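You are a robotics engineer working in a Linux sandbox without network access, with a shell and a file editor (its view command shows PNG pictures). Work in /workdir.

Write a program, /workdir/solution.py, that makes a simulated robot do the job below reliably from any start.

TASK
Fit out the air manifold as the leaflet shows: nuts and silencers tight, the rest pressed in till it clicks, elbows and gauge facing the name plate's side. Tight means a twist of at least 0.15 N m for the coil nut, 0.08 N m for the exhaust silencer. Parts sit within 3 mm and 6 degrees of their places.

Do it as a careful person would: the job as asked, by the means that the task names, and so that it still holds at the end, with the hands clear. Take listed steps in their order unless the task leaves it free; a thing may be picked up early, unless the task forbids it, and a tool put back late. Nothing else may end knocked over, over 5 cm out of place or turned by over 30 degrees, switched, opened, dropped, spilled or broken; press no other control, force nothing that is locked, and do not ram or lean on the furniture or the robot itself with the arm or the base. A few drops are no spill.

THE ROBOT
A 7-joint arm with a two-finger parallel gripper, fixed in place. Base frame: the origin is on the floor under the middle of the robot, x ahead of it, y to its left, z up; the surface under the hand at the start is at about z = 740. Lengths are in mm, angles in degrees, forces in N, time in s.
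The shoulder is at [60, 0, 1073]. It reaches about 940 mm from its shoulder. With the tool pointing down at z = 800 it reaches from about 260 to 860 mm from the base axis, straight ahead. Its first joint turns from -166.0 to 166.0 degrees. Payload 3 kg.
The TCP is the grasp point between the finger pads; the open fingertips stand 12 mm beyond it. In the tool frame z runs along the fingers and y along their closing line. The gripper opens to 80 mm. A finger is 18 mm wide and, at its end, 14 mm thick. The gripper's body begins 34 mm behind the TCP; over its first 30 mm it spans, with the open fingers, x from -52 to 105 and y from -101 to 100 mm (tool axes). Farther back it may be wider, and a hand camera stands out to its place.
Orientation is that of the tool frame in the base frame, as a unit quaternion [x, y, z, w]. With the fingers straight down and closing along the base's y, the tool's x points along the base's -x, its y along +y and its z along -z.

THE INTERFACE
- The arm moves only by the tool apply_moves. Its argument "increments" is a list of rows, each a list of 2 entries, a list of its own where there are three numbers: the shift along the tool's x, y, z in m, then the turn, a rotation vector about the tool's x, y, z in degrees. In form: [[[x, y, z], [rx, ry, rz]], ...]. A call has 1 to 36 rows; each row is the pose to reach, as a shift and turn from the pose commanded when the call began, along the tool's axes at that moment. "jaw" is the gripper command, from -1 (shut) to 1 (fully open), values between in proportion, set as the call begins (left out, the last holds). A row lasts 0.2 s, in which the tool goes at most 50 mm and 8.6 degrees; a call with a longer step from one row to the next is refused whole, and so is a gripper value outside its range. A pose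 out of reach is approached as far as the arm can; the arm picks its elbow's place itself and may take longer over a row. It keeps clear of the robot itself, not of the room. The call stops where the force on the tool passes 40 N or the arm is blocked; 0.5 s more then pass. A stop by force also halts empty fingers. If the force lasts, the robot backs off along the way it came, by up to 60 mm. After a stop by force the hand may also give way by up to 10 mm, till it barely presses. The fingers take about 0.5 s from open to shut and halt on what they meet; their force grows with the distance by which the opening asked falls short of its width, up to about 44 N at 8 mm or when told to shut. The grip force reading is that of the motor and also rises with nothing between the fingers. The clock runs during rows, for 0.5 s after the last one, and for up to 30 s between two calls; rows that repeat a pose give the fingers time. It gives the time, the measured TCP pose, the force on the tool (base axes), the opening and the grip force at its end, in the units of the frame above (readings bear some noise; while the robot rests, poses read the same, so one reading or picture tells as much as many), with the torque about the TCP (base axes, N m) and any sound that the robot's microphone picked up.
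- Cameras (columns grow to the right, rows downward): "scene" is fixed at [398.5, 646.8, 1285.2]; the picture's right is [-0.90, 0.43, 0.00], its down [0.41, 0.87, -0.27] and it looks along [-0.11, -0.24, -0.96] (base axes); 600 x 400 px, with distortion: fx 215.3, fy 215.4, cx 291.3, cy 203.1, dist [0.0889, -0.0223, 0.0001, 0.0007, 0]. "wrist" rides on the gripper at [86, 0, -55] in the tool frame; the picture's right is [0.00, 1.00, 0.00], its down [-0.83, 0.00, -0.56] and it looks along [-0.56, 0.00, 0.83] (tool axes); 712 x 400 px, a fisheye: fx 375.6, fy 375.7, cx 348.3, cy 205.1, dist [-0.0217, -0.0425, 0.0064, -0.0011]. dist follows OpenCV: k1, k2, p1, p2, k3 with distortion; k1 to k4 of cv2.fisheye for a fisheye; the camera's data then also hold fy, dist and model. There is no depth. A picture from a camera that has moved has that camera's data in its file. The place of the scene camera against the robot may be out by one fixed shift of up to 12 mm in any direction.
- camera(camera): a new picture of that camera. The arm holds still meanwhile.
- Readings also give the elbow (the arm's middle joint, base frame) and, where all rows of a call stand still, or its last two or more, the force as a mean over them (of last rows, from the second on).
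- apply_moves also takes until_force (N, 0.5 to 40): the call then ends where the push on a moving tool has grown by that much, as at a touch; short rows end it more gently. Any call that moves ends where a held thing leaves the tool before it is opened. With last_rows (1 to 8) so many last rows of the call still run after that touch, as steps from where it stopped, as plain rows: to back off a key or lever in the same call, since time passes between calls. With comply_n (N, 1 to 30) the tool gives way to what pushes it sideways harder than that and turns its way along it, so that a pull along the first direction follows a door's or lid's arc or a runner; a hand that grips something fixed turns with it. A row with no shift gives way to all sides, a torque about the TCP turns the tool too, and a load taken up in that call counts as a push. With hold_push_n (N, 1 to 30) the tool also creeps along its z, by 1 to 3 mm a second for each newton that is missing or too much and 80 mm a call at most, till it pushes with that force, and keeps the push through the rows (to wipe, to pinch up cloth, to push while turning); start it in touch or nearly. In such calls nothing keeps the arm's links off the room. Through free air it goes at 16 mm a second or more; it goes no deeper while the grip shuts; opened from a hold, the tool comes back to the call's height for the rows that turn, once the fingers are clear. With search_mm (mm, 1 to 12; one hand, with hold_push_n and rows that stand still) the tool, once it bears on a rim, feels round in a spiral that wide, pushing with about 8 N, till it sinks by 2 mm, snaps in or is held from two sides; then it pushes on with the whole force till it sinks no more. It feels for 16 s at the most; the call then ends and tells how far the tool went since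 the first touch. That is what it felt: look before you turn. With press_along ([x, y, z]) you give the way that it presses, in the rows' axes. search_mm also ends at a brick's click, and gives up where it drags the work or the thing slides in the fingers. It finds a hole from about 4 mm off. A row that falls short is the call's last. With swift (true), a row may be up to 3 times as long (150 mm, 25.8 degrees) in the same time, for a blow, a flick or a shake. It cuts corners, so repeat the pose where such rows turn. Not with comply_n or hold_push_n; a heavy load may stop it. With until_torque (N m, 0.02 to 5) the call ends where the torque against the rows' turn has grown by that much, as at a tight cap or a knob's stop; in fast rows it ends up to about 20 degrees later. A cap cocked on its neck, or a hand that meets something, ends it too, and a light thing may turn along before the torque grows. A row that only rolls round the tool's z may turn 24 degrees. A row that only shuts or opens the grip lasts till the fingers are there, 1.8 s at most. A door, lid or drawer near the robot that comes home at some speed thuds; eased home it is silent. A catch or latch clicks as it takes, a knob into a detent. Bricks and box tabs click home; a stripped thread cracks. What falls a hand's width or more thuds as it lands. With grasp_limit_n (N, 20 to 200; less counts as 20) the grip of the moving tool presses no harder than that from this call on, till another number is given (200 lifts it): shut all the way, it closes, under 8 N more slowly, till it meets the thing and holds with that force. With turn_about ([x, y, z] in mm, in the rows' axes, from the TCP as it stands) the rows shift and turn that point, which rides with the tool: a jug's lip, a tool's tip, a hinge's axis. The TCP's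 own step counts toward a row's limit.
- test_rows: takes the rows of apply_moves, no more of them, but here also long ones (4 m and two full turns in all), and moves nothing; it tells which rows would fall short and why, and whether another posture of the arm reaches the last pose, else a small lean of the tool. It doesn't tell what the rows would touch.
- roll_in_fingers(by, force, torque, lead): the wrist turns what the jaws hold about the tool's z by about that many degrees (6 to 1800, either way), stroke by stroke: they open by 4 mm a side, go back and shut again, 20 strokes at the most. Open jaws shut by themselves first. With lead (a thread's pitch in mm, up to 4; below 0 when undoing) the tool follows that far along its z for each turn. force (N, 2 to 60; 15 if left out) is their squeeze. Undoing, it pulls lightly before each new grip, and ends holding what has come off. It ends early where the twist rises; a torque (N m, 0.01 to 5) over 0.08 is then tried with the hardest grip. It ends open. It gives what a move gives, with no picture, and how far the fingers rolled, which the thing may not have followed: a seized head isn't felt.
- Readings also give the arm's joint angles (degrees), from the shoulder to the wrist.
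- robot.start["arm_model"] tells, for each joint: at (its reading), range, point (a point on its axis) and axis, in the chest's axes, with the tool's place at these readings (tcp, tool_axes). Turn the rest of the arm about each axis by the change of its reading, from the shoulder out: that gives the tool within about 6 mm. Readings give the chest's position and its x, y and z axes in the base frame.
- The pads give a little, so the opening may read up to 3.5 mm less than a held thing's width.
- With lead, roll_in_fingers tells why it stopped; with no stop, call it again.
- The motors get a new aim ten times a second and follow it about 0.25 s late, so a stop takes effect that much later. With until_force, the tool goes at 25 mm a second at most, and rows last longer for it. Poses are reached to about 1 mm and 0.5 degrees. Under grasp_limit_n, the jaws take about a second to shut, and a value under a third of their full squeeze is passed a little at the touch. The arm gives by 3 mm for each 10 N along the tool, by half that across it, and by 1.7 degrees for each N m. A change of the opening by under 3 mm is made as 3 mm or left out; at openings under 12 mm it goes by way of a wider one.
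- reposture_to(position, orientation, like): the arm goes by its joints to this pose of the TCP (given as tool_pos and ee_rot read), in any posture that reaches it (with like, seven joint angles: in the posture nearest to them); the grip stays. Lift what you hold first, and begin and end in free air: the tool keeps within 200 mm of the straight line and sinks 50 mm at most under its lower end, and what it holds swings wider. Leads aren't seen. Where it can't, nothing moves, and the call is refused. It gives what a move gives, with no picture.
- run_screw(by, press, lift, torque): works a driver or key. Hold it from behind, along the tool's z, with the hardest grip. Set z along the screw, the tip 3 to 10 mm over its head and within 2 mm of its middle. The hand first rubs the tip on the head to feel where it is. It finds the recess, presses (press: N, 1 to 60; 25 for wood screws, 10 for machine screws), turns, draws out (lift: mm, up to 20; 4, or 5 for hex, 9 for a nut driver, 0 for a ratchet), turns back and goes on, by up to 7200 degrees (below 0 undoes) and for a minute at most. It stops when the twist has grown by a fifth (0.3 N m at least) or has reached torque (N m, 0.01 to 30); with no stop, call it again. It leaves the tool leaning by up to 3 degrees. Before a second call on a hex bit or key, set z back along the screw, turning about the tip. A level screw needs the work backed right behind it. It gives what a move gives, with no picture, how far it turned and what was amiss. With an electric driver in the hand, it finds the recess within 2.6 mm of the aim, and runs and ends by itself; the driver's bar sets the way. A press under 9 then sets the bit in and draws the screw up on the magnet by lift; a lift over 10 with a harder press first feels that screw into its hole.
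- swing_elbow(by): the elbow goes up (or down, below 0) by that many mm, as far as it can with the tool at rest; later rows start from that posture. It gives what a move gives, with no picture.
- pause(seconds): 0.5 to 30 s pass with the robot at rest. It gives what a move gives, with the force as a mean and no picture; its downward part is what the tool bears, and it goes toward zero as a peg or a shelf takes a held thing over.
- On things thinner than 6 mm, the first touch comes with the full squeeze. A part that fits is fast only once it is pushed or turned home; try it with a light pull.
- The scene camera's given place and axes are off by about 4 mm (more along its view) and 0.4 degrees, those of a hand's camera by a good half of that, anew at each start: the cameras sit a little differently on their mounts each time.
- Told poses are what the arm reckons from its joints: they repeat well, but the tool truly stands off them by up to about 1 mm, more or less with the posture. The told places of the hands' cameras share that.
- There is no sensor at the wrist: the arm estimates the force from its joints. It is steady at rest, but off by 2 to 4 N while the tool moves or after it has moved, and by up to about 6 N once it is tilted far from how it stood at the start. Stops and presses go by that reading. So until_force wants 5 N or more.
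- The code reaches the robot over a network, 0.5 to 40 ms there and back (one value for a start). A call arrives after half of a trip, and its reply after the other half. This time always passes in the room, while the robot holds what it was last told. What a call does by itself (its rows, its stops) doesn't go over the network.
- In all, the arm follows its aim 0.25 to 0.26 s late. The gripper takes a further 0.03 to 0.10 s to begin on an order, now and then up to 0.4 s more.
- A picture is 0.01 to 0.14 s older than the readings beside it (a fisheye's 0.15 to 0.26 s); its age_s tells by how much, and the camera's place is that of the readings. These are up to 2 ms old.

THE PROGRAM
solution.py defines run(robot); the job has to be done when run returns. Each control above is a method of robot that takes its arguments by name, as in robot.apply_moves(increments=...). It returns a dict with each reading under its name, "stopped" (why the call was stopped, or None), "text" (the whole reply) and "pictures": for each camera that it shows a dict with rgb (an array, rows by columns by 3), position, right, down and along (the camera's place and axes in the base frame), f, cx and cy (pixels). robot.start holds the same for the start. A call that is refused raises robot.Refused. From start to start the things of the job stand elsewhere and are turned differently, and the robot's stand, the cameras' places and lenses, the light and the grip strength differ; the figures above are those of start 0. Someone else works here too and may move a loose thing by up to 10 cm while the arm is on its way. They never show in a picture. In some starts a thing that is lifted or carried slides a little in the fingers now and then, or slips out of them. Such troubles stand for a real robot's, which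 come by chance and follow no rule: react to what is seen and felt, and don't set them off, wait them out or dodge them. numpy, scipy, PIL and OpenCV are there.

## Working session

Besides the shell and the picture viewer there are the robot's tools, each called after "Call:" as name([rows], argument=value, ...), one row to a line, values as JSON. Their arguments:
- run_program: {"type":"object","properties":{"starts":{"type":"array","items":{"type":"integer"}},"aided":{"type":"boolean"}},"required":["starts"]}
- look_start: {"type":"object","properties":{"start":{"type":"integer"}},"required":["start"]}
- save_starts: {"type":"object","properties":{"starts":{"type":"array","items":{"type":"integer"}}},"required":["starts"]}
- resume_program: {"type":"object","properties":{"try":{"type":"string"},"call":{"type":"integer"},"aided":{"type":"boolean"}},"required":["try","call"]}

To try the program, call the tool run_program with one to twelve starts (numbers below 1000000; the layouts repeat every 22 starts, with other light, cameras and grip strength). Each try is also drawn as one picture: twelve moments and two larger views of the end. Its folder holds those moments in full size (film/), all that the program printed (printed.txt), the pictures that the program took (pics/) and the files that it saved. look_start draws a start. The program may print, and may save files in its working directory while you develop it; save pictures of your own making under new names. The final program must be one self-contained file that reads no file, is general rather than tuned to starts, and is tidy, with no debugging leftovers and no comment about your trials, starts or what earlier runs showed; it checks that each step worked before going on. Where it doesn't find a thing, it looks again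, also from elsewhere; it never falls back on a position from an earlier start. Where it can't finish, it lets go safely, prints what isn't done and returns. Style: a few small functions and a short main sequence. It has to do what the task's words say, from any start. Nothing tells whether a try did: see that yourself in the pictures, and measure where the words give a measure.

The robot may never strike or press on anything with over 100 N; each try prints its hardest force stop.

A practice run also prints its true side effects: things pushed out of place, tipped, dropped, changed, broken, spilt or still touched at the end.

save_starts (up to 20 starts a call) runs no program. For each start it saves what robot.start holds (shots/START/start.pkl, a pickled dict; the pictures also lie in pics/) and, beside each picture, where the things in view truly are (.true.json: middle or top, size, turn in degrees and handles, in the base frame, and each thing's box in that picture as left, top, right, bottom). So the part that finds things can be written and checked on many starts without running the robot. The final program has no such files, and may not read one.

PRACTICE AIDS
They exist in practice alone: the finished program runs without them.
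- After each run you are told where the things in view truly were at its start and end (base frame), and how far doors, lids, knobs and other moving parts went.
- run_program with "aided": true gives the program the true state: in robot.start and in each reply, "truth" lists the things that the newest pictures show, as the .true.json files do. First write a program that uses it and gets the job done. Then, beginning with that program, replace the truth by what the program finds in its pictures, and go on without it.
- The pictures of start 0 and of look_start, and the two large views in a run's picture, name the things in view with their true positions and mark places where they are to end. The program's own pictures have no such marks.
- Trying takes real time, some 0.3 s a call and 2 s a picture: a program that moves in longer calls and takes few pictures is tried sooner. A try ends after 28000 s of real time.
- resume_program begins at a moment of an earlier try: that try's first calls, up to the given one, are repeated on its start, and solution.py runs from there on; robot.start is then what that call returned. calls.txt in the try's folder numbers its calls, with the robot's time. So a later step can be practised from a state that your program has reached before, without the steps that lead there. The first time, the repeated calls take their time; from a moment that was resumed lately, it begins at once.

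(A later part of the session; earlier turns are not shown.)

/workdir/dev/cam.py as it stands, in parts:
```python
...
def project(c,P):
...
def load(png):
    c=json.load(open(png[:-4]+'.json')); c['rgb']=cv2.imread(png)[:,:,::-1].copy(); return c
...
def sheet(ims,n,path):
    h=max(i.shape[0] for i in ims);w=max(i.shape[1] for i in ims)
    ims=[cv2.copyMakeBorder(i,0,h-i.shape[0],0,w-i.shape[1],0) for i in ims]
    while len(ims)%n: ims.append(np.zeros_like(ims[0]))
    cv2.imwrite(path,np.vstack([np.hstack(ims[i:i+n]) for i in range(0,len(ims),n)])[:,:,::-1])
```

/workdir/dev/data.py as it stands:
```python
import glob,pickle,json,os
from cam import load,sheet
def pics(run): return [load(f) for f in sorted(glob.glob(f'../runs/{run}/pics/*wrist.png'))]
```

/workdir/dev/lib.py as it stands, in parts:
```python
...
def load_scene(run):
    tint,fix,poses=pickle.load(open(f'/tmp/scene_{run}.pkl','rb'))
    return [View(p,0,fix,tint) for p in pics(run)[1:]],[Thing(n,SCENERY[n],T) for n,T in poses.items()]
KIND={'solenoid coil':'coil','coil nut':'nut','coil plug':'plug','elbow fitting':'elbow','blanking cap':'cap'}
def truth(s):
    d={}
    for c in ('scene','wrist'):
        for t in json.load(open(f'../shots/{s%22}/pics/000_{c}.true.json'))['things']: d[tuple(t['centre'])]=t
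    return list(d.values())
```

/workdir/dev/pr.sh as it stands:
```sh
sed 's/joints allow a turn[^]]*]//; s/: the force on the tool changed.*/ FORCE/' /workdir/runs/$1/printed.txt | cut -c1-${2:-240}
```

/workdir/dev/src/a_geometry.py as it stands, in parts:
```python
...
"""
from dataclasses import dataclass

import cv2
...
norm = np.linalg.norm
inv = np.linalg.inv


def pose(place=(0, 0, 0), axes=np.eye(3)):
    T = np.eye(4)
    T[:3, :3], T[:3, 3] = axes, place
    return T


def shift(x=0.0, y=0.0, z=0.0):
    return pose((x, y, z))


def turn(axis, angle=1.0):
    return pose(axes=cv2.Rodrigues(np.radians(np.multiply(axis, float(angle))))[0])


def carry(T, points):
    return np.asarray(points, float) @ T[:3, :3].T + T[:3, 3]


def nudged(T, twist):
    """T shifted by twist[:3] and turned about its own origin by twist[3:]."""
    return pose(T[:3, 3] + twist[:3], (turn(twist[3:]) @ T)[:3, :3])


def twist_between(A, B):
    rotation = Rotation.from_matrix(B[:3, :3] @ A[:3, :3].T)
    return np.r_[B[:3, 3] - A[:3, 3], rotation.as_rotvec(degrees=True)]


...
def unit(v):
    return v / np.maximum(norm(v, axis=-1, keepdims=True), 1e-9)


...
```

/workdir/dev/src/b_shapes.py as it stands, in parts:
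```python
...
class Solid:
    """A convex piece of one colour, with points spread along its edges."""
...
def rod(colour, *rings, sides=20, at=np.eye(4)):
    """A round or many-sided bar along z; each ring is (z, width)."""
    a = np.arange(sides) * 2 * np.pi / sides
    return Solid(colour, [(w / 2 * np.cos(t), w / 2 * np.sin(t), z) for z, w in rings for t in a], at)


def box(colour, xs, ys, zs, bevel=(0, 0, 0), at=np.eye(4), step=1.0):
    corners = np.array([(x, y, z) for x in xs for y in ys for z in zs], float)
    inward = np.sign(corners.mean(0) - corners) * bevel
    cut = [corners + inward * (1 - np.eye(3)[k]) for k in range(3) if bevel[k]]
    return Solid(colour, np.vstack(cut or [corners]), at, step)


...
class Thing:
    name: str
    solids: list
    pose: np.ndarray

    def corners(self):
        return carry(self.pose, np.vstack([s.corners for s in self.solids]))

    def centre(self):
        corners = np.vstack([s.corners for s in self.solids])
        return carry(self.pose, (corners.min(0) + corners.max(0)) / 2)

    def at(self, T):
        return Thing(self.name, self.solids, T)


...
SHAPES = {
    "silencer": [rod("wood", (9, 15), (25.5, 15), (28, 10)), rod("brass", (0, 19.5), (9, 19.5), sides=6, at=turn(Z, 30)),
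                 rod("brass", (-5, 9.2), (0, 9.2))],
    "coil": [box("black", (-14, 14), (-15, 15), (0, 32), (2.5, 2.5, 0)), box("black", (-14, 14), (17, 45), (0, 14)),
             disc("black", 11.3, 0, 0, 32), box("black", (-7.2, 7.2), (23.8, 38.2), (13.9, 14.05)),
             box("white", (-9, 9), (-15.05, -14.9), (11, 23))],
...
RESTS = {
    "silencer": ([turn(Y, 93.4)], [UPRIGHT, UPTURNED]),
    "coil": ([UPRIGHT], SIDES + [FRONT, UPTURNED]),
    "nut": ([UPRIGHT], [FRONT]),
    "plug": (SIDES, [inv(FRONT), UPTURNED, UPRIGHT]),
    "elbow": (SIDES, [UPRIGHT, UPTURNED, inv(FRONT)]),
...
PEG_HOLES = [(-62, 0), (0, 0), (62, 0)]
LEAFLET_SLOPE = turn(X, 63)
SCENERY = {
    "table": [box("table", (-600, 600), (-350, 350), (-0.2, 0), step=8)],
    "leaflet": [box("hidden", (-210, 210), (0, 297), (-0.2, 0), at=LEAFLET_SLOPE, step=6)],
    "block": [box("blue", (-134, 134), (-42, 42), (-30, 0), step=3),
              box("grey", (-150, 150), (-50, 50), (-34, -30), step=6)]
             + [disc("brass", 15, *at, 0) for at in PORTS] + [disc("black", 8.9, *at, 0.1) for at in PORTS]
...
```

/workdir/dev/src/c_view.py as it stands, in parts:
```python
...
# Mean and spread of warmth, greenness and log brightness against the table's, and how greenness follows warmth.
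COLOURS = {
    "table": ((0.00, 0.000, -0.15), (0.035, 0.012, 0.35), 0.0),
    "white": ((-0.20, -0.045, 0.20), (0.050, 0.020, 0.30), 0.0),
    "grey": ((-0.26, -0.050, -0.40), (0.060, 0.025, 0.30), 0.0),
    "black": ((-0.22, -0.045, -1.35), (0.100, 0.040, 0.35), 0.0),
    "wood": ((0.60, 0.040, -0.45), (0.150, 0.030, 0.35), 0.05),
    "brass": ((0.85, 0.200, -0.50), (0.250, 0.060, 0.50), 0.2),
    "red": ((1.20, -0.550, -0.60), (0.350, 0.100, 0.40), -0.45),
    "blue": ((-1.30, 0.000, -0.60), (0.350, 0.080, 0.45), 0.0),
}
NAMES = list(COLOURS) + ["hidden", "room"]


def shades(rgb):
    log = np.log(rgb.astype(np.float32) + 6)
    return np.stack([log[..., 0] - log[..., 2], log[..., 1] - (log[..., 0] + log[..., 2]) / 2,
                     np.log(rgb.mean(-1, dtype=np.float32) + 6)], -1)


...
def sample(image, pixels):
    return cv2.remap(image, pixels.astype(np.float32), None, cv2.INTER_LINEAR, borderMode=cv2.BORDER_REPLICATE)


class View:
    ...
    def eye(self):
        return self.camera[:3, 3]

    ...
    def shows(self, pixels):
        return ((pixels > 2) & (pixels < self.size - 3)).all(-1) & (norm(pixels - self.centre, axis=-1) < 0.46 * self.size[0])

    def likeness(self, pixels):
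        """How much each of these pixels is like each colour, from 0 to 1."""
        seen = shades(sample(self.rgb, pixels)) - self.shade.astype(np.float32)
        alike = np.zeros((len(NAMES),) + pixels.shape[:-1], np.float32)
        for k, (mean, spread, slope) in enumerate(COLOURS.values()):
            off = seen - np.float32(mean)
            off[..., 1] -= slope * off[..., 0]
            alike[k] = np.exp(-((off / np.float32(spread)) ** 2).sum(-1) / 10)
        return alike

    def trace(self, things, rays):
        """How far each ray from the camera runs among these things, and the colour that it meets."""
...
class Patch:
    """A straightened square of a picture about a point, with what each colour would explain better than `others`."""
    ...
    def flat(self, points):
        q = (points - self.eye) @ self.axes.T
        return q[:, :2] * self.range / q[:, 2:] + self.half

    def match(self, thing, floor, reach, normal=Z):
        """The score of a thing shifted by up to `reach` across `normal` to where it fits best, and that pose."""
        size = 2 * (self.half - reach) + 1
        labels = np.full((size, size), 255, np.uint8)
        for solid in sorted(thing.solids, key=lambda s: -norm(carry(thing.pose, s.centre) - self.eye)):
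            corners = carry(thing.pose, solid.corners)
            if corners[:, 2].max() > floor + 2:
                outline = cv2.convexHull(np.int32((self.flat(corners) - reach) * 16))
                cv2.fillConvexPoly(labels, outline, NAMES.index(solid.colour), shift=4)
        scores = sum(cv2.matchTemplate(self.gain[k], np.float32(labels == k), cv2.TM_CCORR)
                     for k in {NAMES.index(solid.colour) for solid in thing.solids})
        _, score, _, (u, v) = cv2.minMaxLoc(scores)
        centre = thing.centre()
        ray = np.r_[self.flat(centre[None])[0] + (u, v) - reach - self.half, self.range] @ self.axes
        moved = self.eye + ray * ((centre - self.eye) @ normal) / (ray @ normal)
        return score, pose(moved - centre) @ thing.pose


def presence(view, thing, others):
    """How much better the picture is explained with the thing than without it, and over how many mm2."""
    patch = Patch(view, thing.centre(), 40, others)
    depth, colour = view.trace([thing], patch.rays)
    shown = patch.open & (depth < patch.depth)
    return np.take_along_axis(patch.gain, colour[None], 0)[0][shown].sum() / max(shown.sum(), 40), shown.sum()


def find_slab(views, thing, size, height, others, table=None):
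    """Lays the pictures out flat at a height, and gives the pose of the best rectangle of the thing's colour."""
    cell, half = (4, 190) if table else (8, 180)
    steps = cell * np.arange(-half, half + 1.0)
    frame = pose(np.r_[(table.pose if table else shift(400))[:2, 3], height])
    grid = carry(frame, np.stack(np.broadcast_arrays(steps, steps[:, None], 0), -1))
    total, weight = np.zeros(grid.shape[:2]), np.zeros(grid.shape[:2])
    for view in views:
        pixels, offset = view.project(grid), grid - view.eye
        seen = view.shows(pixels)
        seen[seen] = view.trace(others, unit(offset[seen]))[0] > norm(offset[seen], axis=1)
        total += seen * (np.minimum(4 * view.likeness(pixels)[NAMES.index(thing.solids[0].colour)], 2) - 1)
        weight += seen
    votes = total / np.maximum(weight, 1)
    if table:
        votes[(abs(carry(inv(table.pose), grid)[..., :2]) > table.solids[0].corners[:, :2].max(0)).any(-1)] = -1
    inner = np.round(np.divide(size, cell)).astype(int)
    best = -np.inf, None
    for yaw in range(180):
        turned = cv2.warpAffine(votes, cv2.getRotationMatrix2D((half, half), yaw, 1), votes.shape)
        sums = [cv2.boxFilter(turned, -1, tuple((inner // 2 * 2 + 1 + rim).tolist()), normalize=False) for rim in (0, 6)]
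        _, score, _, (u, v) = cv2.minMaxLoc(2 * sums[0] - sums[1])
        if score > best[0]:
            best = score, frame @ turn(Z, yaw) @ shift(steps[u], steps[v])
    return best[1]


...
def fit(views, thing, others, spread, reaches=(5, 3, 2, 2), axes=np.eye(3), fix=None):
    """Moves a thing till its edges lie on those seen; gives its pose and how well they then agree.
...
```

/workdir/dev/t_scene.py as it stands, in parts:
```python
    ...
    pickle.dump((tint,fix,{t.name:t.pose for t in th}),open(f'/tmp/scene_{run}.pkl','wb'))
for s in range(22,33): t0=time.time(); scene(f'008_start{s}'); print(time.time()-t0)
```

View /tmp/a.png

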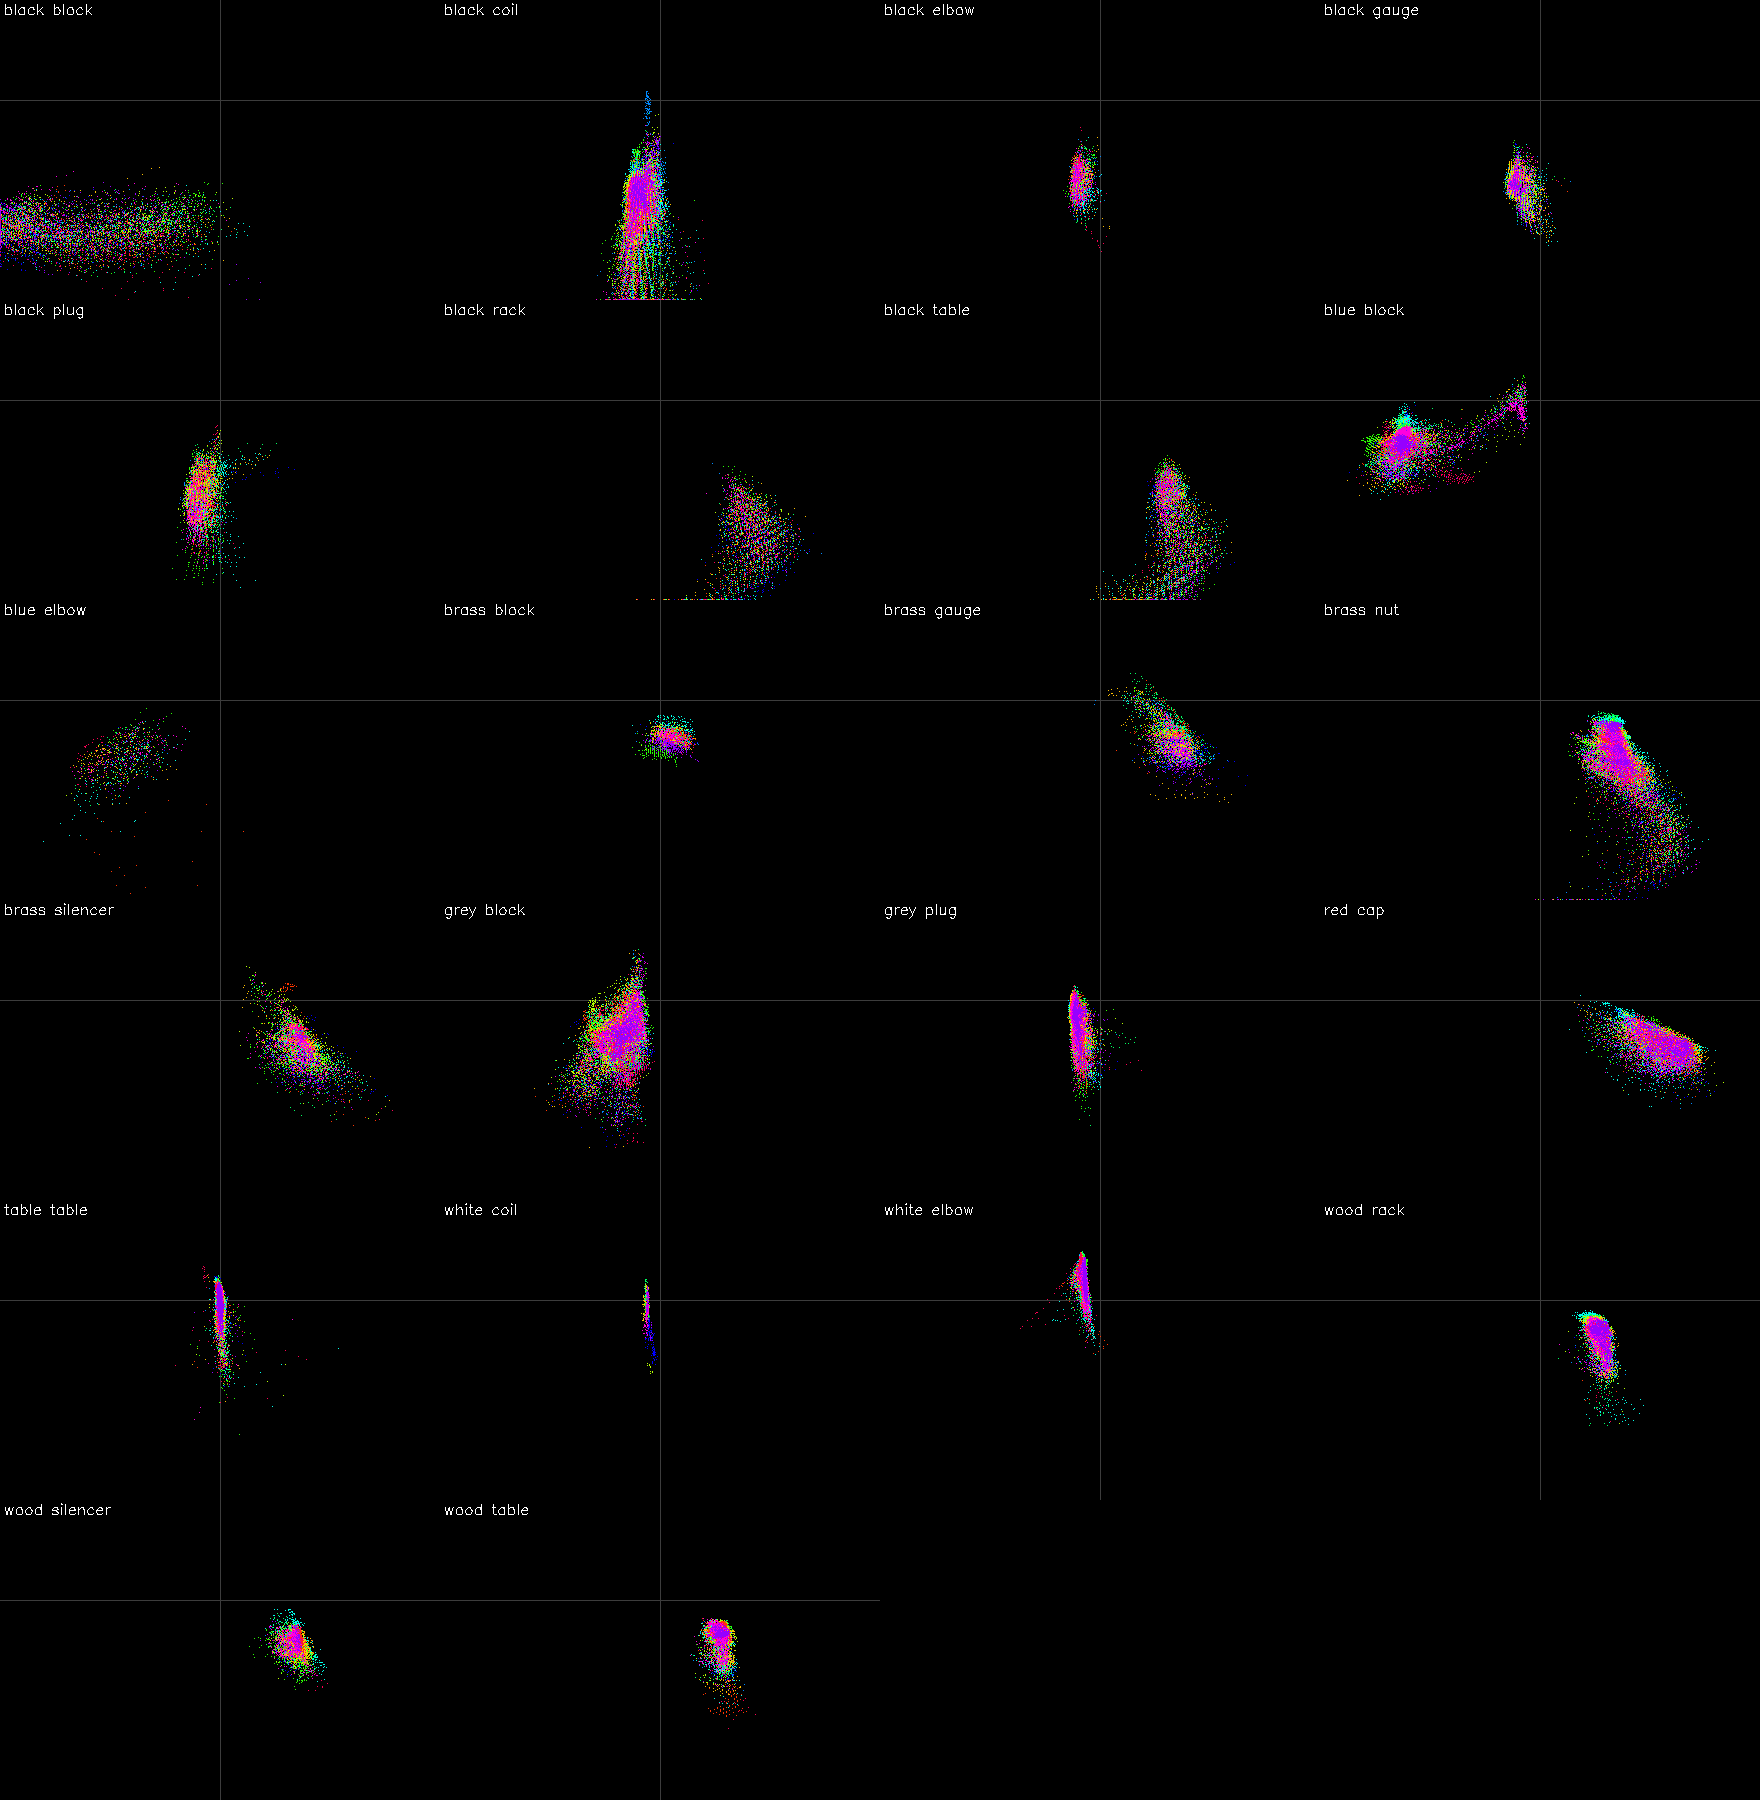

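```bash
cd /workdir; sh dev/pr.sh 012_start2 200 | grep -v truth | tail -32; sh dev/pr.sh 009_start2 260 | grep -i -E "roll|down|above" | head -20; python3 -c "
import pickle
o=pickle.load(open('runs/012_start2/gauge_hover2.pkl','rb')); print({k:(v if k not in('pictures','truth') else '') for k,v in o.items()}); print({k:v for k,v in o['pictures']['wrist'].items() if k!='rgb'})"
```

```text
push30 t 144.1 [536.2, 135.9, 786.3] F [-11.3, -3.2, 31.1] T [0.08, -0.01, -0.03] gap 0.0 30.9 
jaw 20 t 146.6 [536.6, 136.3, 786.3] F [-1.8, 0.2, 3.3] T [0.03, -0.19, -0.04] gap 20.2 0.7 
move t 148.1 [536.4, 136.1, 864.9] F [-1.9, -1.4, 0.1] T [0.2, -0.24, -0.05] gap 19.9 0.0 
go t 151.9 [662.8, 387.2, 876.9] F [-0.3, 0.3, 0.3] T [0.03, -0.12, 0.02] gap 19.9 0.1 
jaw 53 t 152.8 [662.8, 387.1, 876.9] F [-0.4, 0.3, 0.5] T [0.02, -0.13, 0.02] gap 52.9 0.1 
move t 154.5 [662.6, 386.8, 781.7] F [-0.6, -0.1, 1.5] T [0.04, -0.2, 0.03] gap 52.9 0.1 
move t 157.2 [662.3, 386.7, 762.4] F [-0.5, -0.1, 1.5] T [0.06, -0.24, -0.06] gap 52.9 0.1  | stopped in row 2 FORCE
jaw 0 t 158.6 [662.0, 387.3, 762.8] F [-1.6, 0.2, 1.8] T [-0.09, -0.23, -0.09] gap 38.9 39.7 
move t 160.3 [662.7, 387.8, 876.7] F [0.1, 1.4, -0.2] T [0.09, -0.13, -0.06] gap 38.9 39.9 
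(array([ 70.1,  52.7,  -6.1,  90.4, -66.2,  70.4, -40. ]), array([309.1, 543.9, 942.8]))
go t 164.4 [475.5, 513.2, 934.1] F [4.9, 1.5, -0.1] T [0.24, 0.3, -0.58] gap 38.9 40.1 
move t 166.3 [474.8, 514.0, 812.9] F [3.3, 0.6, 2.6] T [0.26, 0.51, -0.42] gap 38.9 39.7 
down t 168.7 [474.9, 514.1, 809.1] F [2.3, -0.2, 1.7] T [0.33, 0.41, -0.23] gap 38.9 40.4  | stopped in row 4 FORCE
jaw 51 t 170.4 [475.8, 513.3, 809.0] F [3.0, -0.3, 0.2] T [0.3, 0.36, -0.25] gap 50.7 0.0 
move t 171.9 [474.8, 512.7, 909.6] F [5.3, 1.1, 0.6] T [0.09, 0.38, -0.71] gap 50.7 0.1 
go t 175.3 [480.6, 510.6, 917.5] F [-2.7, -0.2, -0.9] T [0.08, -0.39, -0.07] gap 50.7 0.1 
jaw 32 t 176.2 [480.8, 509.9, 917.9] F [-0.9, 0.5, -0.5] T [-0.04, -0.07, 0.06] gap 31.9 0.0 
move t 177.7 [480.7, 510.4, 833.5] F [-0.2, 0.6, 0.6] T [0.06, -0.1, -0.09] gap 31.9 0.1 
move t 180.6 [480.9, 509.7, 798.2] F [0.1, -0.2, 2.1] T [0.08, -0.12, -0.03] gap 31.9 0.2 
jaw 0 t 181.6 [480.9, 509.7, 797.9] F [0.2, -0.1, 2.1] T [0.09, -0.14, -0.05] gap 19.9 39.6 
move t 183.3 [480.6, 509.7, 917.3] F [-0.5, -1.5, -0.8] T [0.2, -0.05, -0.05] gap 19.9 40.5 
go t 187.8 [565.7, 237.1, 911.8] F [-1.0, 0.1, 0.4] T [0.01, -0.07, 0.0] gap 19.9 39.9 
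move t 189.3 [566.2, 236.3, 831.4] F [0.6, 0.6, 0.7] T [0.04, -0.03, -0.09] gap 19.9 40.2 
down t 192.2 [565.7, 236.8, 811.1] F [-1.1, 1.2, 2.3] T [-0.09, -0.02, 0.01] gap 19.9 39.9 
   above seat -0.8999999999999773
push8 t 195.6 [565.4, 236.8, 810.6] F [-5.0, 0.3, 8.8] T [-0.04, 0.18, 0.04] gap 19.9 40.4 
push14 t 197.9 [565.6, 236.9, 810.5] F [-5.8, 0.1, 12.3] T [-0.06, 0.17, 0.04] gap 19.9 40.1 
push20 t 200.2 [565.7, 236.5, 799.3] F [-7.9, -3.2, 19.9] T [-0.02, -0.15, -0.04] gap 20.2 40.4 
push26 t 202.5 [565.2, 236.9, 798.5] F [-12.7, -1.6, 25.0] T [-0.2, -0.09, -0.13] gap 20.2 39.6  | heard: snap
push30 t 204.8 [565.3, 236.9, 798.4] F [-14.4, -2.2, 29.6] T [-0.19, -0.07, -0.17] gap 20.2 40.4 
jaw 26 t 207.6 [565.3, 236.9, 798.3] F [-1.0, 1.8, 0.2] T [-0.11, -0.26, -0.04] gap 26.0 0.1 
move t 209.3 [565.9, 236.9, 876.5] F [-0.5, -1.7, 0.2] T [0.28, 0.0, -0.06] gap 26.0 0.1 
down t 21.6 [579.6, 119.8, 797.2] F [-0.5, 0.5, 0.2] T [0.08, -0.03, -0.02] gap 28.0 39.8  | stopped in row 3 FORCE
down t 49.0 [579.1, 119.8, 827.5] F [0.5, -1.1, 0.5] T [0.18, -0.06, 0.04] gap 21.6 40.2  | stopped in row 6 FORCE
roll t 70.7 [579.0, 119.6, 826.8] F [-1.0, 0.7, 1.8] T [0.06, -0.1, -0.08] gap 35.0 0.0 fingers rolled: 360.0 | strokes: 3
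roll t 99.8 [579.1, 119.7, 825.3] F [-0.7, -0.8, 1.3] T [0.16, -0.19, -0.08] gap 34.7 0.1 fingers rolled: 360.0 | strokes: 4
roll t 128.3 [579.2, 119.6, 824.1] F [-1.2, -0.7, 0.2] T [0.22, -0.25, -0.06] gap 35.0 0.0 fingers rolled: 360.0 | strokes: 4
roll t 156.7 [579.4, 119.6, 823.2] F [0.7, 0.4, 0.4] T [-0.03, -0.04, 0.04] gap 35.0 0.1 fingers rolled: 360.0 | strokes: 4
roll t 185.5 [578.6, 119.8, 822.1] F [-0.1, 0.3, 1.2] T [0.09, -0.19, -0.09] gap 35.0 0.1 fingers rolled: 360.0 | strokes: 4
roll t 214.0 [578.4, 119.9, 821.6] F [-0.6, 0.2, 0.7] T [0.05, -0.12, -0.1] gap 35.0 0.0 fingers rolled: 360.0 | strokes: 4
roll t 226.5 [578.9, 119.8, 821.5] F [-0.3, -0.7, 0.4] T [0.17, -0.02, -0.01] gap 35.0 0.1 fingers rolled: 2.0 | strokes: 2 | stopped: the twist at the wrist rose to the torque asked for
roll t 238.9 [579.0, 119.8, 821.6] F [-0.5, 0.2, 0.5] T [0.09, -0.2, -0.08] gap 35.0 0.1 fingers rolled: 0.0 | strokes: 2 | stopped: the twist at the wrist rose to the torque asked for
{'stopped': None, 'text': 'taken', 'taken': '', 'truth': '', 'pictures': ''}
{'position': array([566.4, 323.5, 886.3]), 'right': array([ 1.    , -0.0086, -0.    ]), 'down': array([-0.0071, -0.8261,  0.5636]), 'along': array([-0.0048, -0.5636, -0.8261]), 'f': 375.6, 'cx': 348.3, 'cy': 205.1, 'fy': 375.7, 'dist': array([-0.0217, -0.0425,  0.0064, -0.0011]), 'model': 'fisheye', 'age_s': 0.222}
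```

```bash
cd /workdir/dev; cat > t1.py <<'E'
from lib import *
from cam import plane_view
ims=[]
for s in (22,24,27):
    V,th=load_scene(f'008_start{s}'); b=th[2]
    V.sort(key=lambda v:unit(v.eye-b.centre())@b.pose[:3,1]*(v.shows(v.project(b.centre()))))
    for v in V[:2]:
        x,z=np.meshgrid(np.arange(-150,150,.33),np.arange(10,-44,-.33))
        ims.append(sample(v.rgb,v.project(carry(b.pose,np.stack([x,x*0-42,z],-1)))))
        for k in range(-140,141,20): cv2.putText(ims[-1],str(k),(int((k+150)/.33),12),0,.35,(255,255,0)); cv2.line(ims[-1],(int((k+150)/.33),14),(int((k+150)/.33),30),(255,255,0))
        for k in (0,-10,-20,-30): cv2.line(ims[-1],(0,int((10-k)/.33)),(40,int((10-k)/.33)),(255,255,0))
sheet(ims,1,'/tmp/a.png')
E
python3 t1.py
```

```text
(no output)
```

View /tmp/a.png

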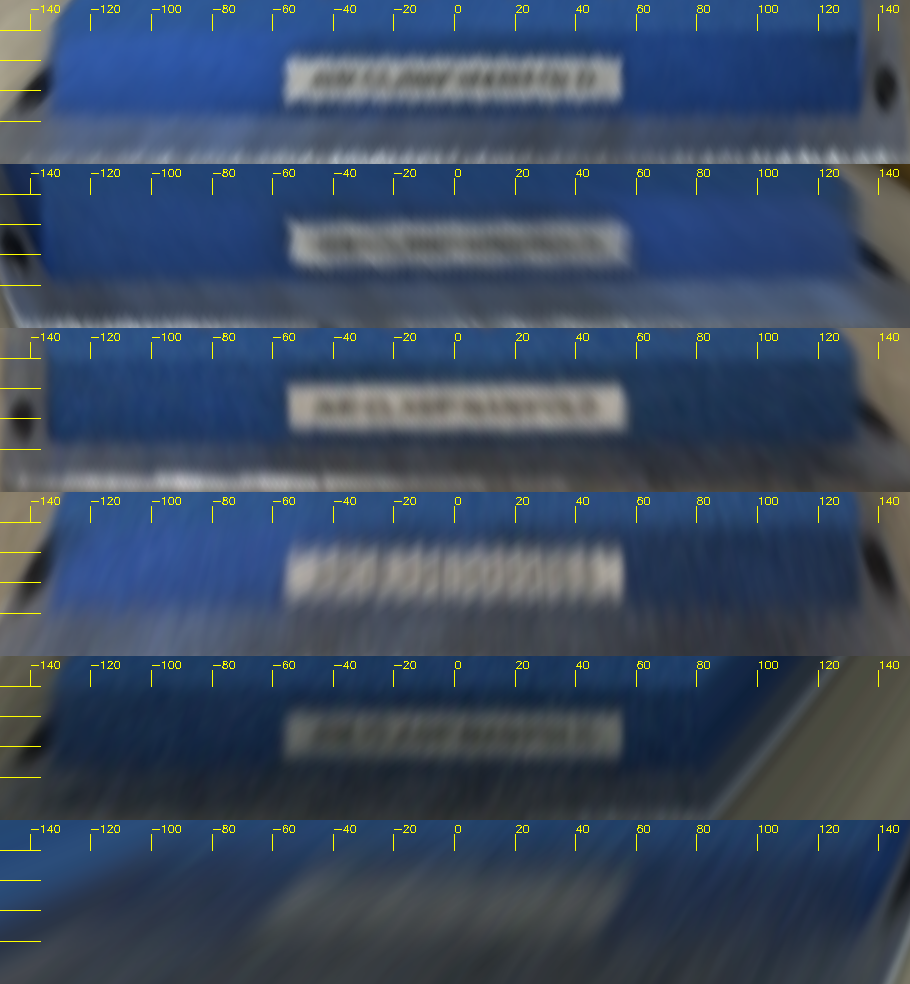

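```bash
cd /workdir; sh dev/pr.sh 012_start2 150 | grep -A1 -E "^(down|jaw 51|move t 1[5-9]|push30 t 2)" | grep truth | tail -9; cd dev; cat > t1.py <<'E'
from lib import *
ims=[]
for n in 'gauge_pre gauge_held gauge_hover gauge_down gauge_stood gauge_pre2 gauge_hover2 gauge_down2 gauge_pressed'.split():
    p=pickle.load(open(f'../runs/012_start2/{n}.pkl','rb'))['pictures']['wrist']
    im=(255*(p['rgb'][:,130:580]/255)**.7).astype(np.uint8).copy(); cv2.putText(im,n,(3,14),0,.5,(255,0,255)); ims.append(im)
sheet(ims,3,'/tmp/a.png')
E
python3 t1.py
```

```text
   truth []
   truth []
   truth []
   truth []
   truth []
   truth []
   truth []
   truth []
   truth []
```

View /tmp/a.png

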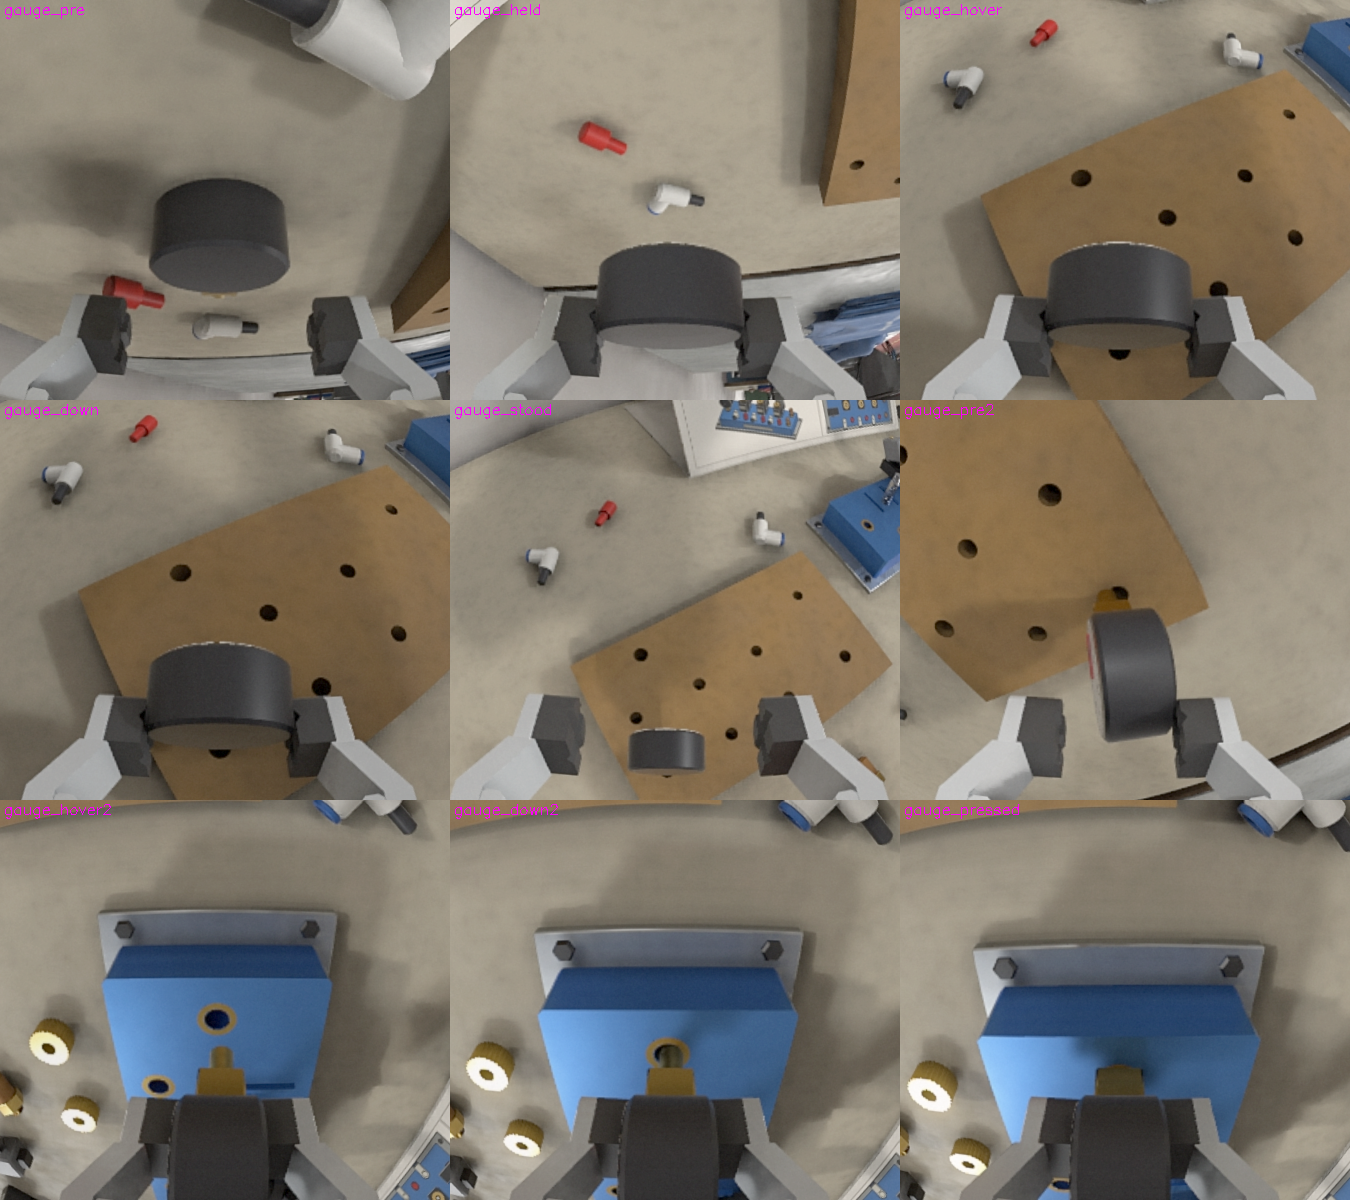

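```bash
cd /workdir/dev; python3 - <<'E'
s=open('src/a_geometry.py').read()
s=s.replace('''def nudged(T''','''def raised(T, height):
    return shift(z=height) @ T


def nudged(T''').replace("from dataclasses import dataclass\n","from dataclasses import dataclass, replace\n")
open('src/a_geometry.py','w').write(s)

s=open('src/b_shapes.py').read()
s=s.replace('''    pose: np.ndarray

''','''    pose: np.ndarray
    blur: float = 0.0  # the distance from which a loose part was made out; 0 where the hand put it in a hole

''',1).replace("return Thing(self.name, self.solids, T)","return replace(self, pose=T)")
s=s.replace('rod("wood", (9, 15)','rod("bronze", (9, 15)')
s=s.replace('''LEAFLET_SLOPE = turn(X, 63)''','''TABLE_TOP, LEAFLET_SLOPE = 740.0, turn(X, 62)''')
s=s.replace('''at=LEAFLET_SLOPE, step=6)],''','''at=LEAFLET_SLOPE, step=6),
                Solid("hidden", [(x, *at) for x in (-207, 207) for at in ((3, 0), (141, 259), (230, 0))], step=500)],''')
s=s.replace('''(-34, -30), step=6)]''','''(-34, -30), step=6),
              box("white", (-55, 55), (-42.3, -42), (-23, -8.5), step=6)]''')
open('src/b_shapes.py','w').write(s)

s=open('src/c_view.py').read()
a=s.index('COLOURS = {'); b=s.index('NAMES =')
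s=s[:a]+'''COLOURS = {
    "table": ((0.00, 0.000, -0.10), (0.028, 0.011, 0.33), 0.06),
    "white": ((-0.16, -0.030, 0.22), (0.035, 0.012, 0.22), 0.12),
    "grey": ((-0.23, -0.043, -0.28), (0.045, 0.015, 0.22), 0.11),
    "black": ((-0.20, -0.050, -1.40), (0.090, 0.030, 0.33), 0.18),
    "wood": ((0.56, 0.057, -0.45), (0.090, 0.014, 0.28), 0.26),
    "bronze": ((0.70, 0.040, -0.58), (0.090, 0.015, 0.25), 0.20),
    "brass": ((0.75, 0.193, -0.65), (0.170, 0.022, 0.38), 0.31),
    "red": ((1.13, -0.600, -0.60), (0.280, 0.060, 0.35), -0.42),
    "blue": ((-1.20, -0.010, -0.55), (0.250, 0.055, 0.35), -0.05),
}
'''+s[b:]
s=s.replace('''        seen = shades(sample(self.rgb, pixels)) - self.shade.astype(np.float32)
''','''        rgb = sample(self.rgb, pixels)
        seen = shades(rgb) - self.shade.astype(np.float32)
''').replace('''        return alike

    def trace''','''        glare = (rgb[..., 0] > 235) & (seen[..., 2] > 0.3)
        for name in ("brass", "white"):
            alike[NAMES.index(name)] = np.maximum(alike[NAMES.index(name)], 0.7 * glare)
        return alike

    def trace''')
a=s.index('def presence'); b=s.index('def find_slab')
s=s[:a]+'''def presence(view, thing, others):
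    """How much better the picture is explained with the thing than without it, and what share of the thing shows."""
    if not view.shows(view.project(thing.centre())):
        return 0.0, 0.0
    patch = Patch(view, thing.centre(), 38, others)
    depth, colour = view.trace([thing], patch.rays)
    covered = colour < len(COLOURS)
    shown = patch.open & covered & (depth < patch.depth)
    gain = np.take_along_axis(patch.gain, colour[None], 0)[0]
    return gain[shown].sum() / max(shown.sum(), 1), shown.sum() / max(covered.sum(), shown.sum() + 15)


'''+s[b:]
open('src/c_view.py','w').write(s)
E
cat > src/d_parts.py <<'E'
# ---------------------------------------------------------------- finding the parts

def resting(kind, rest, yaw, place):
    """A part that rests in the given way with its middle over a place."""
    part = Thing(kind, SHAPES[kind], turn(Z, yaw) @ rest)
    return part.at(pose(place - np.r_[part.centre()[:2], part.corners()[:, 2].min()]) @ part.pose)


def blobs(view, others):
    """Patches of the parts' colours that nothing known explains: area, colour, and the place on the floor beneath."""
    pixels = view.pixels(2)
    rays, alike = view.rays(pixels), view.likeness(pixels)
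    depth, colour = view.trace(others, rays)
    depth, rim = np.minimum(depth, 2000), np.ones((5, 5))
    usable = cv2.erode(np.uint8(view.shows(pixels) & (colour < len(COLOURS)) & (depth < 520)), rim) > 0
    expected = np.max([alike[k] * cv2.dilate(np.uint8(colour == k), rim) for k in range(len(COLOURS))], 0)
    for name in ("black", "white", "grey", "brass", "bronze", "red"):
        _, labels = cv2.connectedComponents(np.uint8(usable & (alike[NAMES.index(name)] - expected > 0.3)))
        areas = np.bincount(labels.ravel(), (depth.ravel() * 2 / view.focal[0]) ** 2)
        for k in np.flatnonzero(areas[1:] > 90) + 1:
            blob = labels == k
            floor, ray = view.eye[2] + np.median(depth[blob] * rays[blob, 2]), rays[blob].mean(0)
            if ray[2] < -0.35:
                yield areas[k], name, np.r_[(view.eye + ray * (floor + 12 - view.eye[2]) / ray[2])[:2], floor]


def make_out(view, colour, place, others):
    """The part with this colour in it, and its way of resting near a place, that explain the picture best."""
    patch = Patch(view, place + 12 * Z, 50, others)

    def best(kind, rest, yaws):
        return max((patch.match(resting(kind, rest, yaw, place), 16) + (yaw,) for yaw in yaws), key=lambda t: t[0])

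    guesses = []
    for kind in SHAPES:
        for weight, rests in zip((1.0, 0.9), RESTS[kind]):
            for rest in rests if any(solid.colour == colour for solid in SHAPES[kind]) else ():
                score, _, yaw = best(kind, rest, range(0, 360, 30))
                guesses.append((score * weight, weight, kind, rest, yaw))
    finals = []
    for _, weight, kind, rest, yaw in sorted(guesses, key=lambda t: -t[0])[:3]:
        score, part, _ = best(kind, rest, yaw + np.arange(-18, 19, 6))
        part.pose, agreement = fit([view], part, others, (2, 2, 0.01, 0.01, 0.01, 6))
        finals.append((score * weight * (0.5 + agreement), part))
    return max(finals, key=lambda t: t[0])[1]


def blur_of(view, part, share):
    return norm(part.centre() - view.eye) / max(share, 0.01) ** 2


def find_parts(view, others):
    """The parts that a picture shows beside the things already known."""
    parts = []
    for _, colour, place in sorted(blobs(view, others), key=lambda t: -t[0]):
        if view.trace(others + parts, unit(place + 12 * Z - view.eye))[0] < view.trace(others, unit(place + 12 * Z - view.eye))[0]:
            continue
        part = make_out(view, colour, place, others + parts)
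        gain, share = presence(view, part, others + parts)
        if gain > 0.35 and share > 0.6:
            parts.append(replace(part, blur=blur_of(view, part, share)))
    return parts
E
python3 - <<'E'
s=open('/workdir/dev/src/c_view.py').read()
s=s.replace('''    def match(self, thing, floor, reach, normal=Z):
        """The score of a thing shifted by up to `reach` across `normal` to where it fits best, and that pose."""''','''    def match(self, thing, reach, normal=Z):
        """Shifts a thing by up to `reach` across `normal` to where it fits best; gives the score and the thing there."""''')
s=s.replace('''            corners = carry(thing.pose, solid.corners)
            if corners[:, 2].max() > floor + 2:
                outline = cv2.convexHull(np.int32((self.flat(corners) - reach) * 16))
                cv2.fillConvexPoly(labels, outline, NAMES.index(solid.colour), shift=4)
''','''            hull = cv2.convexHull(np.int32((self.flat(carry(thing.pose, solid.corners)) - reach) * 16))
            cv2.fillConvexPoly(labels, hull, NAMES.index(solid.colour), shift=4)
''').replace("return score, pose(moved - centre) @ thing.pose","return score, thing.at(pose(moved - centre) @ thing.pose)")
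open('/workdir/dev/src/c_view.py','w').write(s)
E
cat > t_parts.py <<'E'
from lib import *
def true_pose_err(p,t):
    return norm(np.array(t['centre'])-p.centre())
for s in map(int,sys.argv[1:]):
    V,th=load_scene(f'008_start{s}'); tr=truth(s); t0=time.time(); found=[]
    for i,v in enumerate(V):
        for p in find_parts(v,th): found.append((p,i,presence(v,p,th)))
    groups=[]
    for f in sorted(found,key=lambda f:f[0].blur):
        for g in groups:
            if norm(g[0][0].centre()-f[0].centre())<22: g.append(f); break
        else: groups.append([f])
    errs=[]
    for g in groups:
        p=g[0][0]; near=[t for t in tr if norm(np.array(t['centre'])-p.centre())<20 and t['name'] in KIND]
        if near: errs.append(true_pose_err(p,near[0]))
        ok=(near and KIND[near[0]['name']]==p.name) or (not near and p.name in('gauge','silencer'))
        dis=[f for f in g if f[0].name!=p.name or (p.name!='nut' and norm(twist_between(p.pose,f[0].pose)[3:])>25)]
        if not ok or dis: print('  ',s,'OK' if ok else 'WRONG',p.centre(),[(f[0].name,int(f[0].blur),round(float(f[2][0]),2),int(norm(twist_between(p.pose,f[0].pose)[3:]))) for f in g])
    print(s,len(groups),'err',np.percentile(errs,[50,100]),'gain%',np.percentile([f[2][0]*100 for f in found],[0,10,50]),'t',round(time.time()-t0),flush=True)
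E
(python3 t_parts.py 22 23 24 25 26 27 > /tmp/o1 2>&1 &  python3 t_parts.py 28 29 30 31 32 > /tmp/o2 2>&1; wait; cat /tmp/o1 /tmp/o2)
```

```text
   22 OK [534.6  17.9 753. ] [('plug', 376, 0.64, 0), ('plug', 394, 0.8, 0), ('plug', 481, 0.55, 179)]
22 16 err [0.9 1.3] gain% [49.  63.9 75.1] t 12
   23 OK [620.5 149.2 756.6] [('coil', 335, 0.66, 0), ('coil', 471, 0.58, 179), ('coil', 479, 0.66, 179)]
   23 OK [322.5 446.7 750.5] [('gauge', 391, 0.73, 0), ('gauge', 402, 0.74, 0), ('gauge', 507, 0.65, 0), ('plug', 533, 0.4, 123)]
23 17 err [1.2 2. ] gain% [40.4 65.3 73.7] t 14
   24 OK [398.1  84.3 752.7] [('plug', 353, 0.77, 0), ('plug', 401, 0.52, 179), ('plug', 404, 0.75, 1)]
   24 OK [ 419.3 -295.6  755.7] [('coil', 367, 0.65, 0), ('coil', 391, 0.64, 0), ('coil', 655, 0.55, 179)]
24 18 err [1.2 2.1] gain% [50.4 55.7 69.8] t 16
   25 OK [645.2 173.3 752.9] [('plug', 353, 0.79, 0), ('plug', 463, 0.57, 1), ('plug', 491, 0.54, 179), ('plug', 516, 0.67, 2)]
25 18 err [0.7 1.7] gain% [54.3 62.4 74.6] t 16
   26 OK [473.5 321.  753. ] [('plug', 395, 0.76, 0), ('plug', 422, 0.78, 4), ('plug', 493, 0.69, 4), ('plug', 765, 0.72, 90)]
26 17 err [0.8 2.1] gain% [53.3 63.2 70.8] t 18
   27 OK [584.7 248.9 752.9] [('plug', 367, 0.76, 0), ('plug', 404, 0.57, 179), ('plug', 422, 0.74, 3), ('plug', 446, 0.71, 2)]
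27 18 err [1.2 1.9] gain% [56.6 65.8 72.8] t 16
   28 OK [385.1 126.7 755.6] [('coil', 344, 0.64, 0), ('coil', 374, 0.62, 179), ('coil', 419, 0.66, 179), ('coil', 869, 0.65, 179)]
   28 OK [493.9  -2.1 752.5] [('plug', 371, 0.67, 0), ('plug', 378, 0.76, 5), ('plug', 475, 0.55, 179), ('plug', 493, 0.7, 5)]
28 18 err [0.7 1.6] gain% [55.2 65.4 73.8] t 15
29 18 err [0.5 1.5] gain% [53.  65.8 76.2] t 11
   30 OK [606.9 335.2 752.6] [('plug', 390, 0.57, 0), ('plug', 401, 0.78, 165), ('plug', 469, 0.64, 179), ('plug', 473, 0.69, 179)]
30 18 err [0.9 7.3] gain% [38.4 63.9 74.2] t 16
   31 OK [508.9 116.7 755.5] [('coil', 357, 0.61, 0), ('coil', 425, 0.71, 179), ('coil', 425, 0.7, 179)]
31 18 err [0.8 3.1] gain% [61.  66.8 73.2] t 19
32 18 err [1.2 2. ] gain% [53.9 65.5 75.7] t 14
```

```bash
cd /workdir/dev; python3 - <<'E'
s=open('src/d_parts.py').read()
a=s.index('    def best(kind'); b=s.index('def blur_of')
s=s[:a]+'''    guesses = []
    for kind in (kind for kind, solids in SHAPES.items() if any(solid.colour == colour for solid in solids)):
        for weight, rests in zip((1.0, 0.9), RESTS[kind]):
            for rest in rests:
                scores = np.array([patch.match(resting(kind, rest, yaw, place), 16)[0] for yaw in range(0, 360, 30)])
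                peaks = np.flatnonzero((scores >= np.roll(scores, 1)) & (scores >= np.roll(scores, -1)))
                guesses += [(scores[k] * weight, weight, kind, rest, 30 * k) for k in peaks[np.argsort(-scores[peaks])][:2]]
    finals = []
    for _, weight, kind, rest, yaw in sorted(guesses, key=first, reverse=True)[:4]:
        score, part = max((patch.match(resting(kind, rest, yaw + by, place), 16) for by in range(-18, 19, 6)), key=first)
        part.pose, agreement = fit([view], part, others, (2, 2, 0.01, 0.01, 0.01, 6))
        finals.append((score * weight * (0.3 + agreement), part))
    return max(finals, key=first)[1]


'''+s[b:]
s=s.replace('''    patch = Patch(view, place + 12 * Z, 50, others)

    guesses''','''    patch = Patch(view, place + 12 * Z, 50, others)
    guesses''')
s=s.replace('''sorted(blobs(view, others), key=lambda t: -t[0]):
        if view.trace(others + parts, unit(place + 12 * Z - view.eye))[0] < view.trace(others, unit(place + 12 * Z - view.eye))[0]:
            continue''','''sorted(blobs(view, others), key=first, reverse=True):
        if np.isfinite(view.trace(parts, unit(place + 12 * Z - view.eye))[0]):
            continue''')
open('src/d_parts.py','w').write(s)
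s=open('src/a_geometry.py').read()
s=s.replace("from dataclasses import dataclass, replace\n","from dataclasses import dataclass, replace\nfrom operator import itemgetter\n").replace("inv = np.linalg.inv\n","inv = np.linalg.inv\nfirst = itemgetter(0)\n")
open('src/a_geometry.py','w').write(s)
E
(python3 t_parts.py 22 23 24 25 26 27 > /tmp/o1 2>&1 &  python3 t_parts.py 28 29 30 31 32 > /tmp/o2 2>&1; wait; cat /tmp/o1 /tmp/o2)
```

```text
   22 OK [534.6  17.9 753. ] [('plug', 376, 0.64, 0), ('plug', 394, 0.8, 0), ('plug', 481, 0.55, 179)]
22 16 err [0.9 1.3] gain% [49.  63.9 75.1] t 15
   23 OK [322.5 446.7 750.5] [('gauge', 391, 0.73, 0), ('gauge', 402, 0.74, 0), ('gauge', 507, 0.65, 0), ('plug', 662, 0.43, 170)]
23 17 err [1.2 2. ] gain% [43.4 65.3 73.7] t 19
   24 OK [ 419.3 -295.6  755.7] [('coil', 367, 0.65, 0), ('coil', 391, 0.64, 0), ('coil', 655, 0.55, 179)]
24 18 err [1.2 2.1] gain% [47.4 55.7 69.8] t 16
25 18 err [0.7 1.7] gain% [56.1 62.4 74.6] t 16
26 17 err [0.8 2.1] gain% [53.3 63.2 70.8] t 18
27 18 err [1.2 1.9] gain% [57.9 65.8 72.8] t 17
   28 OK [493.9  -2.1 752.5] [('plug', 371, 0.67, 0), ('plug', 378, 0.76, 5), ('plug', 475, 0.55, 179), ('plug', 493, 0.7, 5)]
28 18 err [0.7 1.6] gain% [55.2 66.  73.8] t 19
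29 18 err [0.5 1.5] gain% [53.  65.8 76.2] t 16
   30 OK [606.  330.  752.6] [('plug', 390, 0.6, 0), ('plug', 401, 0.78, 179), ('plug', 469, 0.64, 1), ('plug', 475, 0.65, 179)]
30 18 err [0.9 6. ] gain% [38.4 63.9 74.2] t 16
31 18 err [0.8 2.1] gain% [63.8 66.9 73.2] t 19
32 18 err [1.2 2. ] gain% [53.9 65.5 75.7] t 15
```

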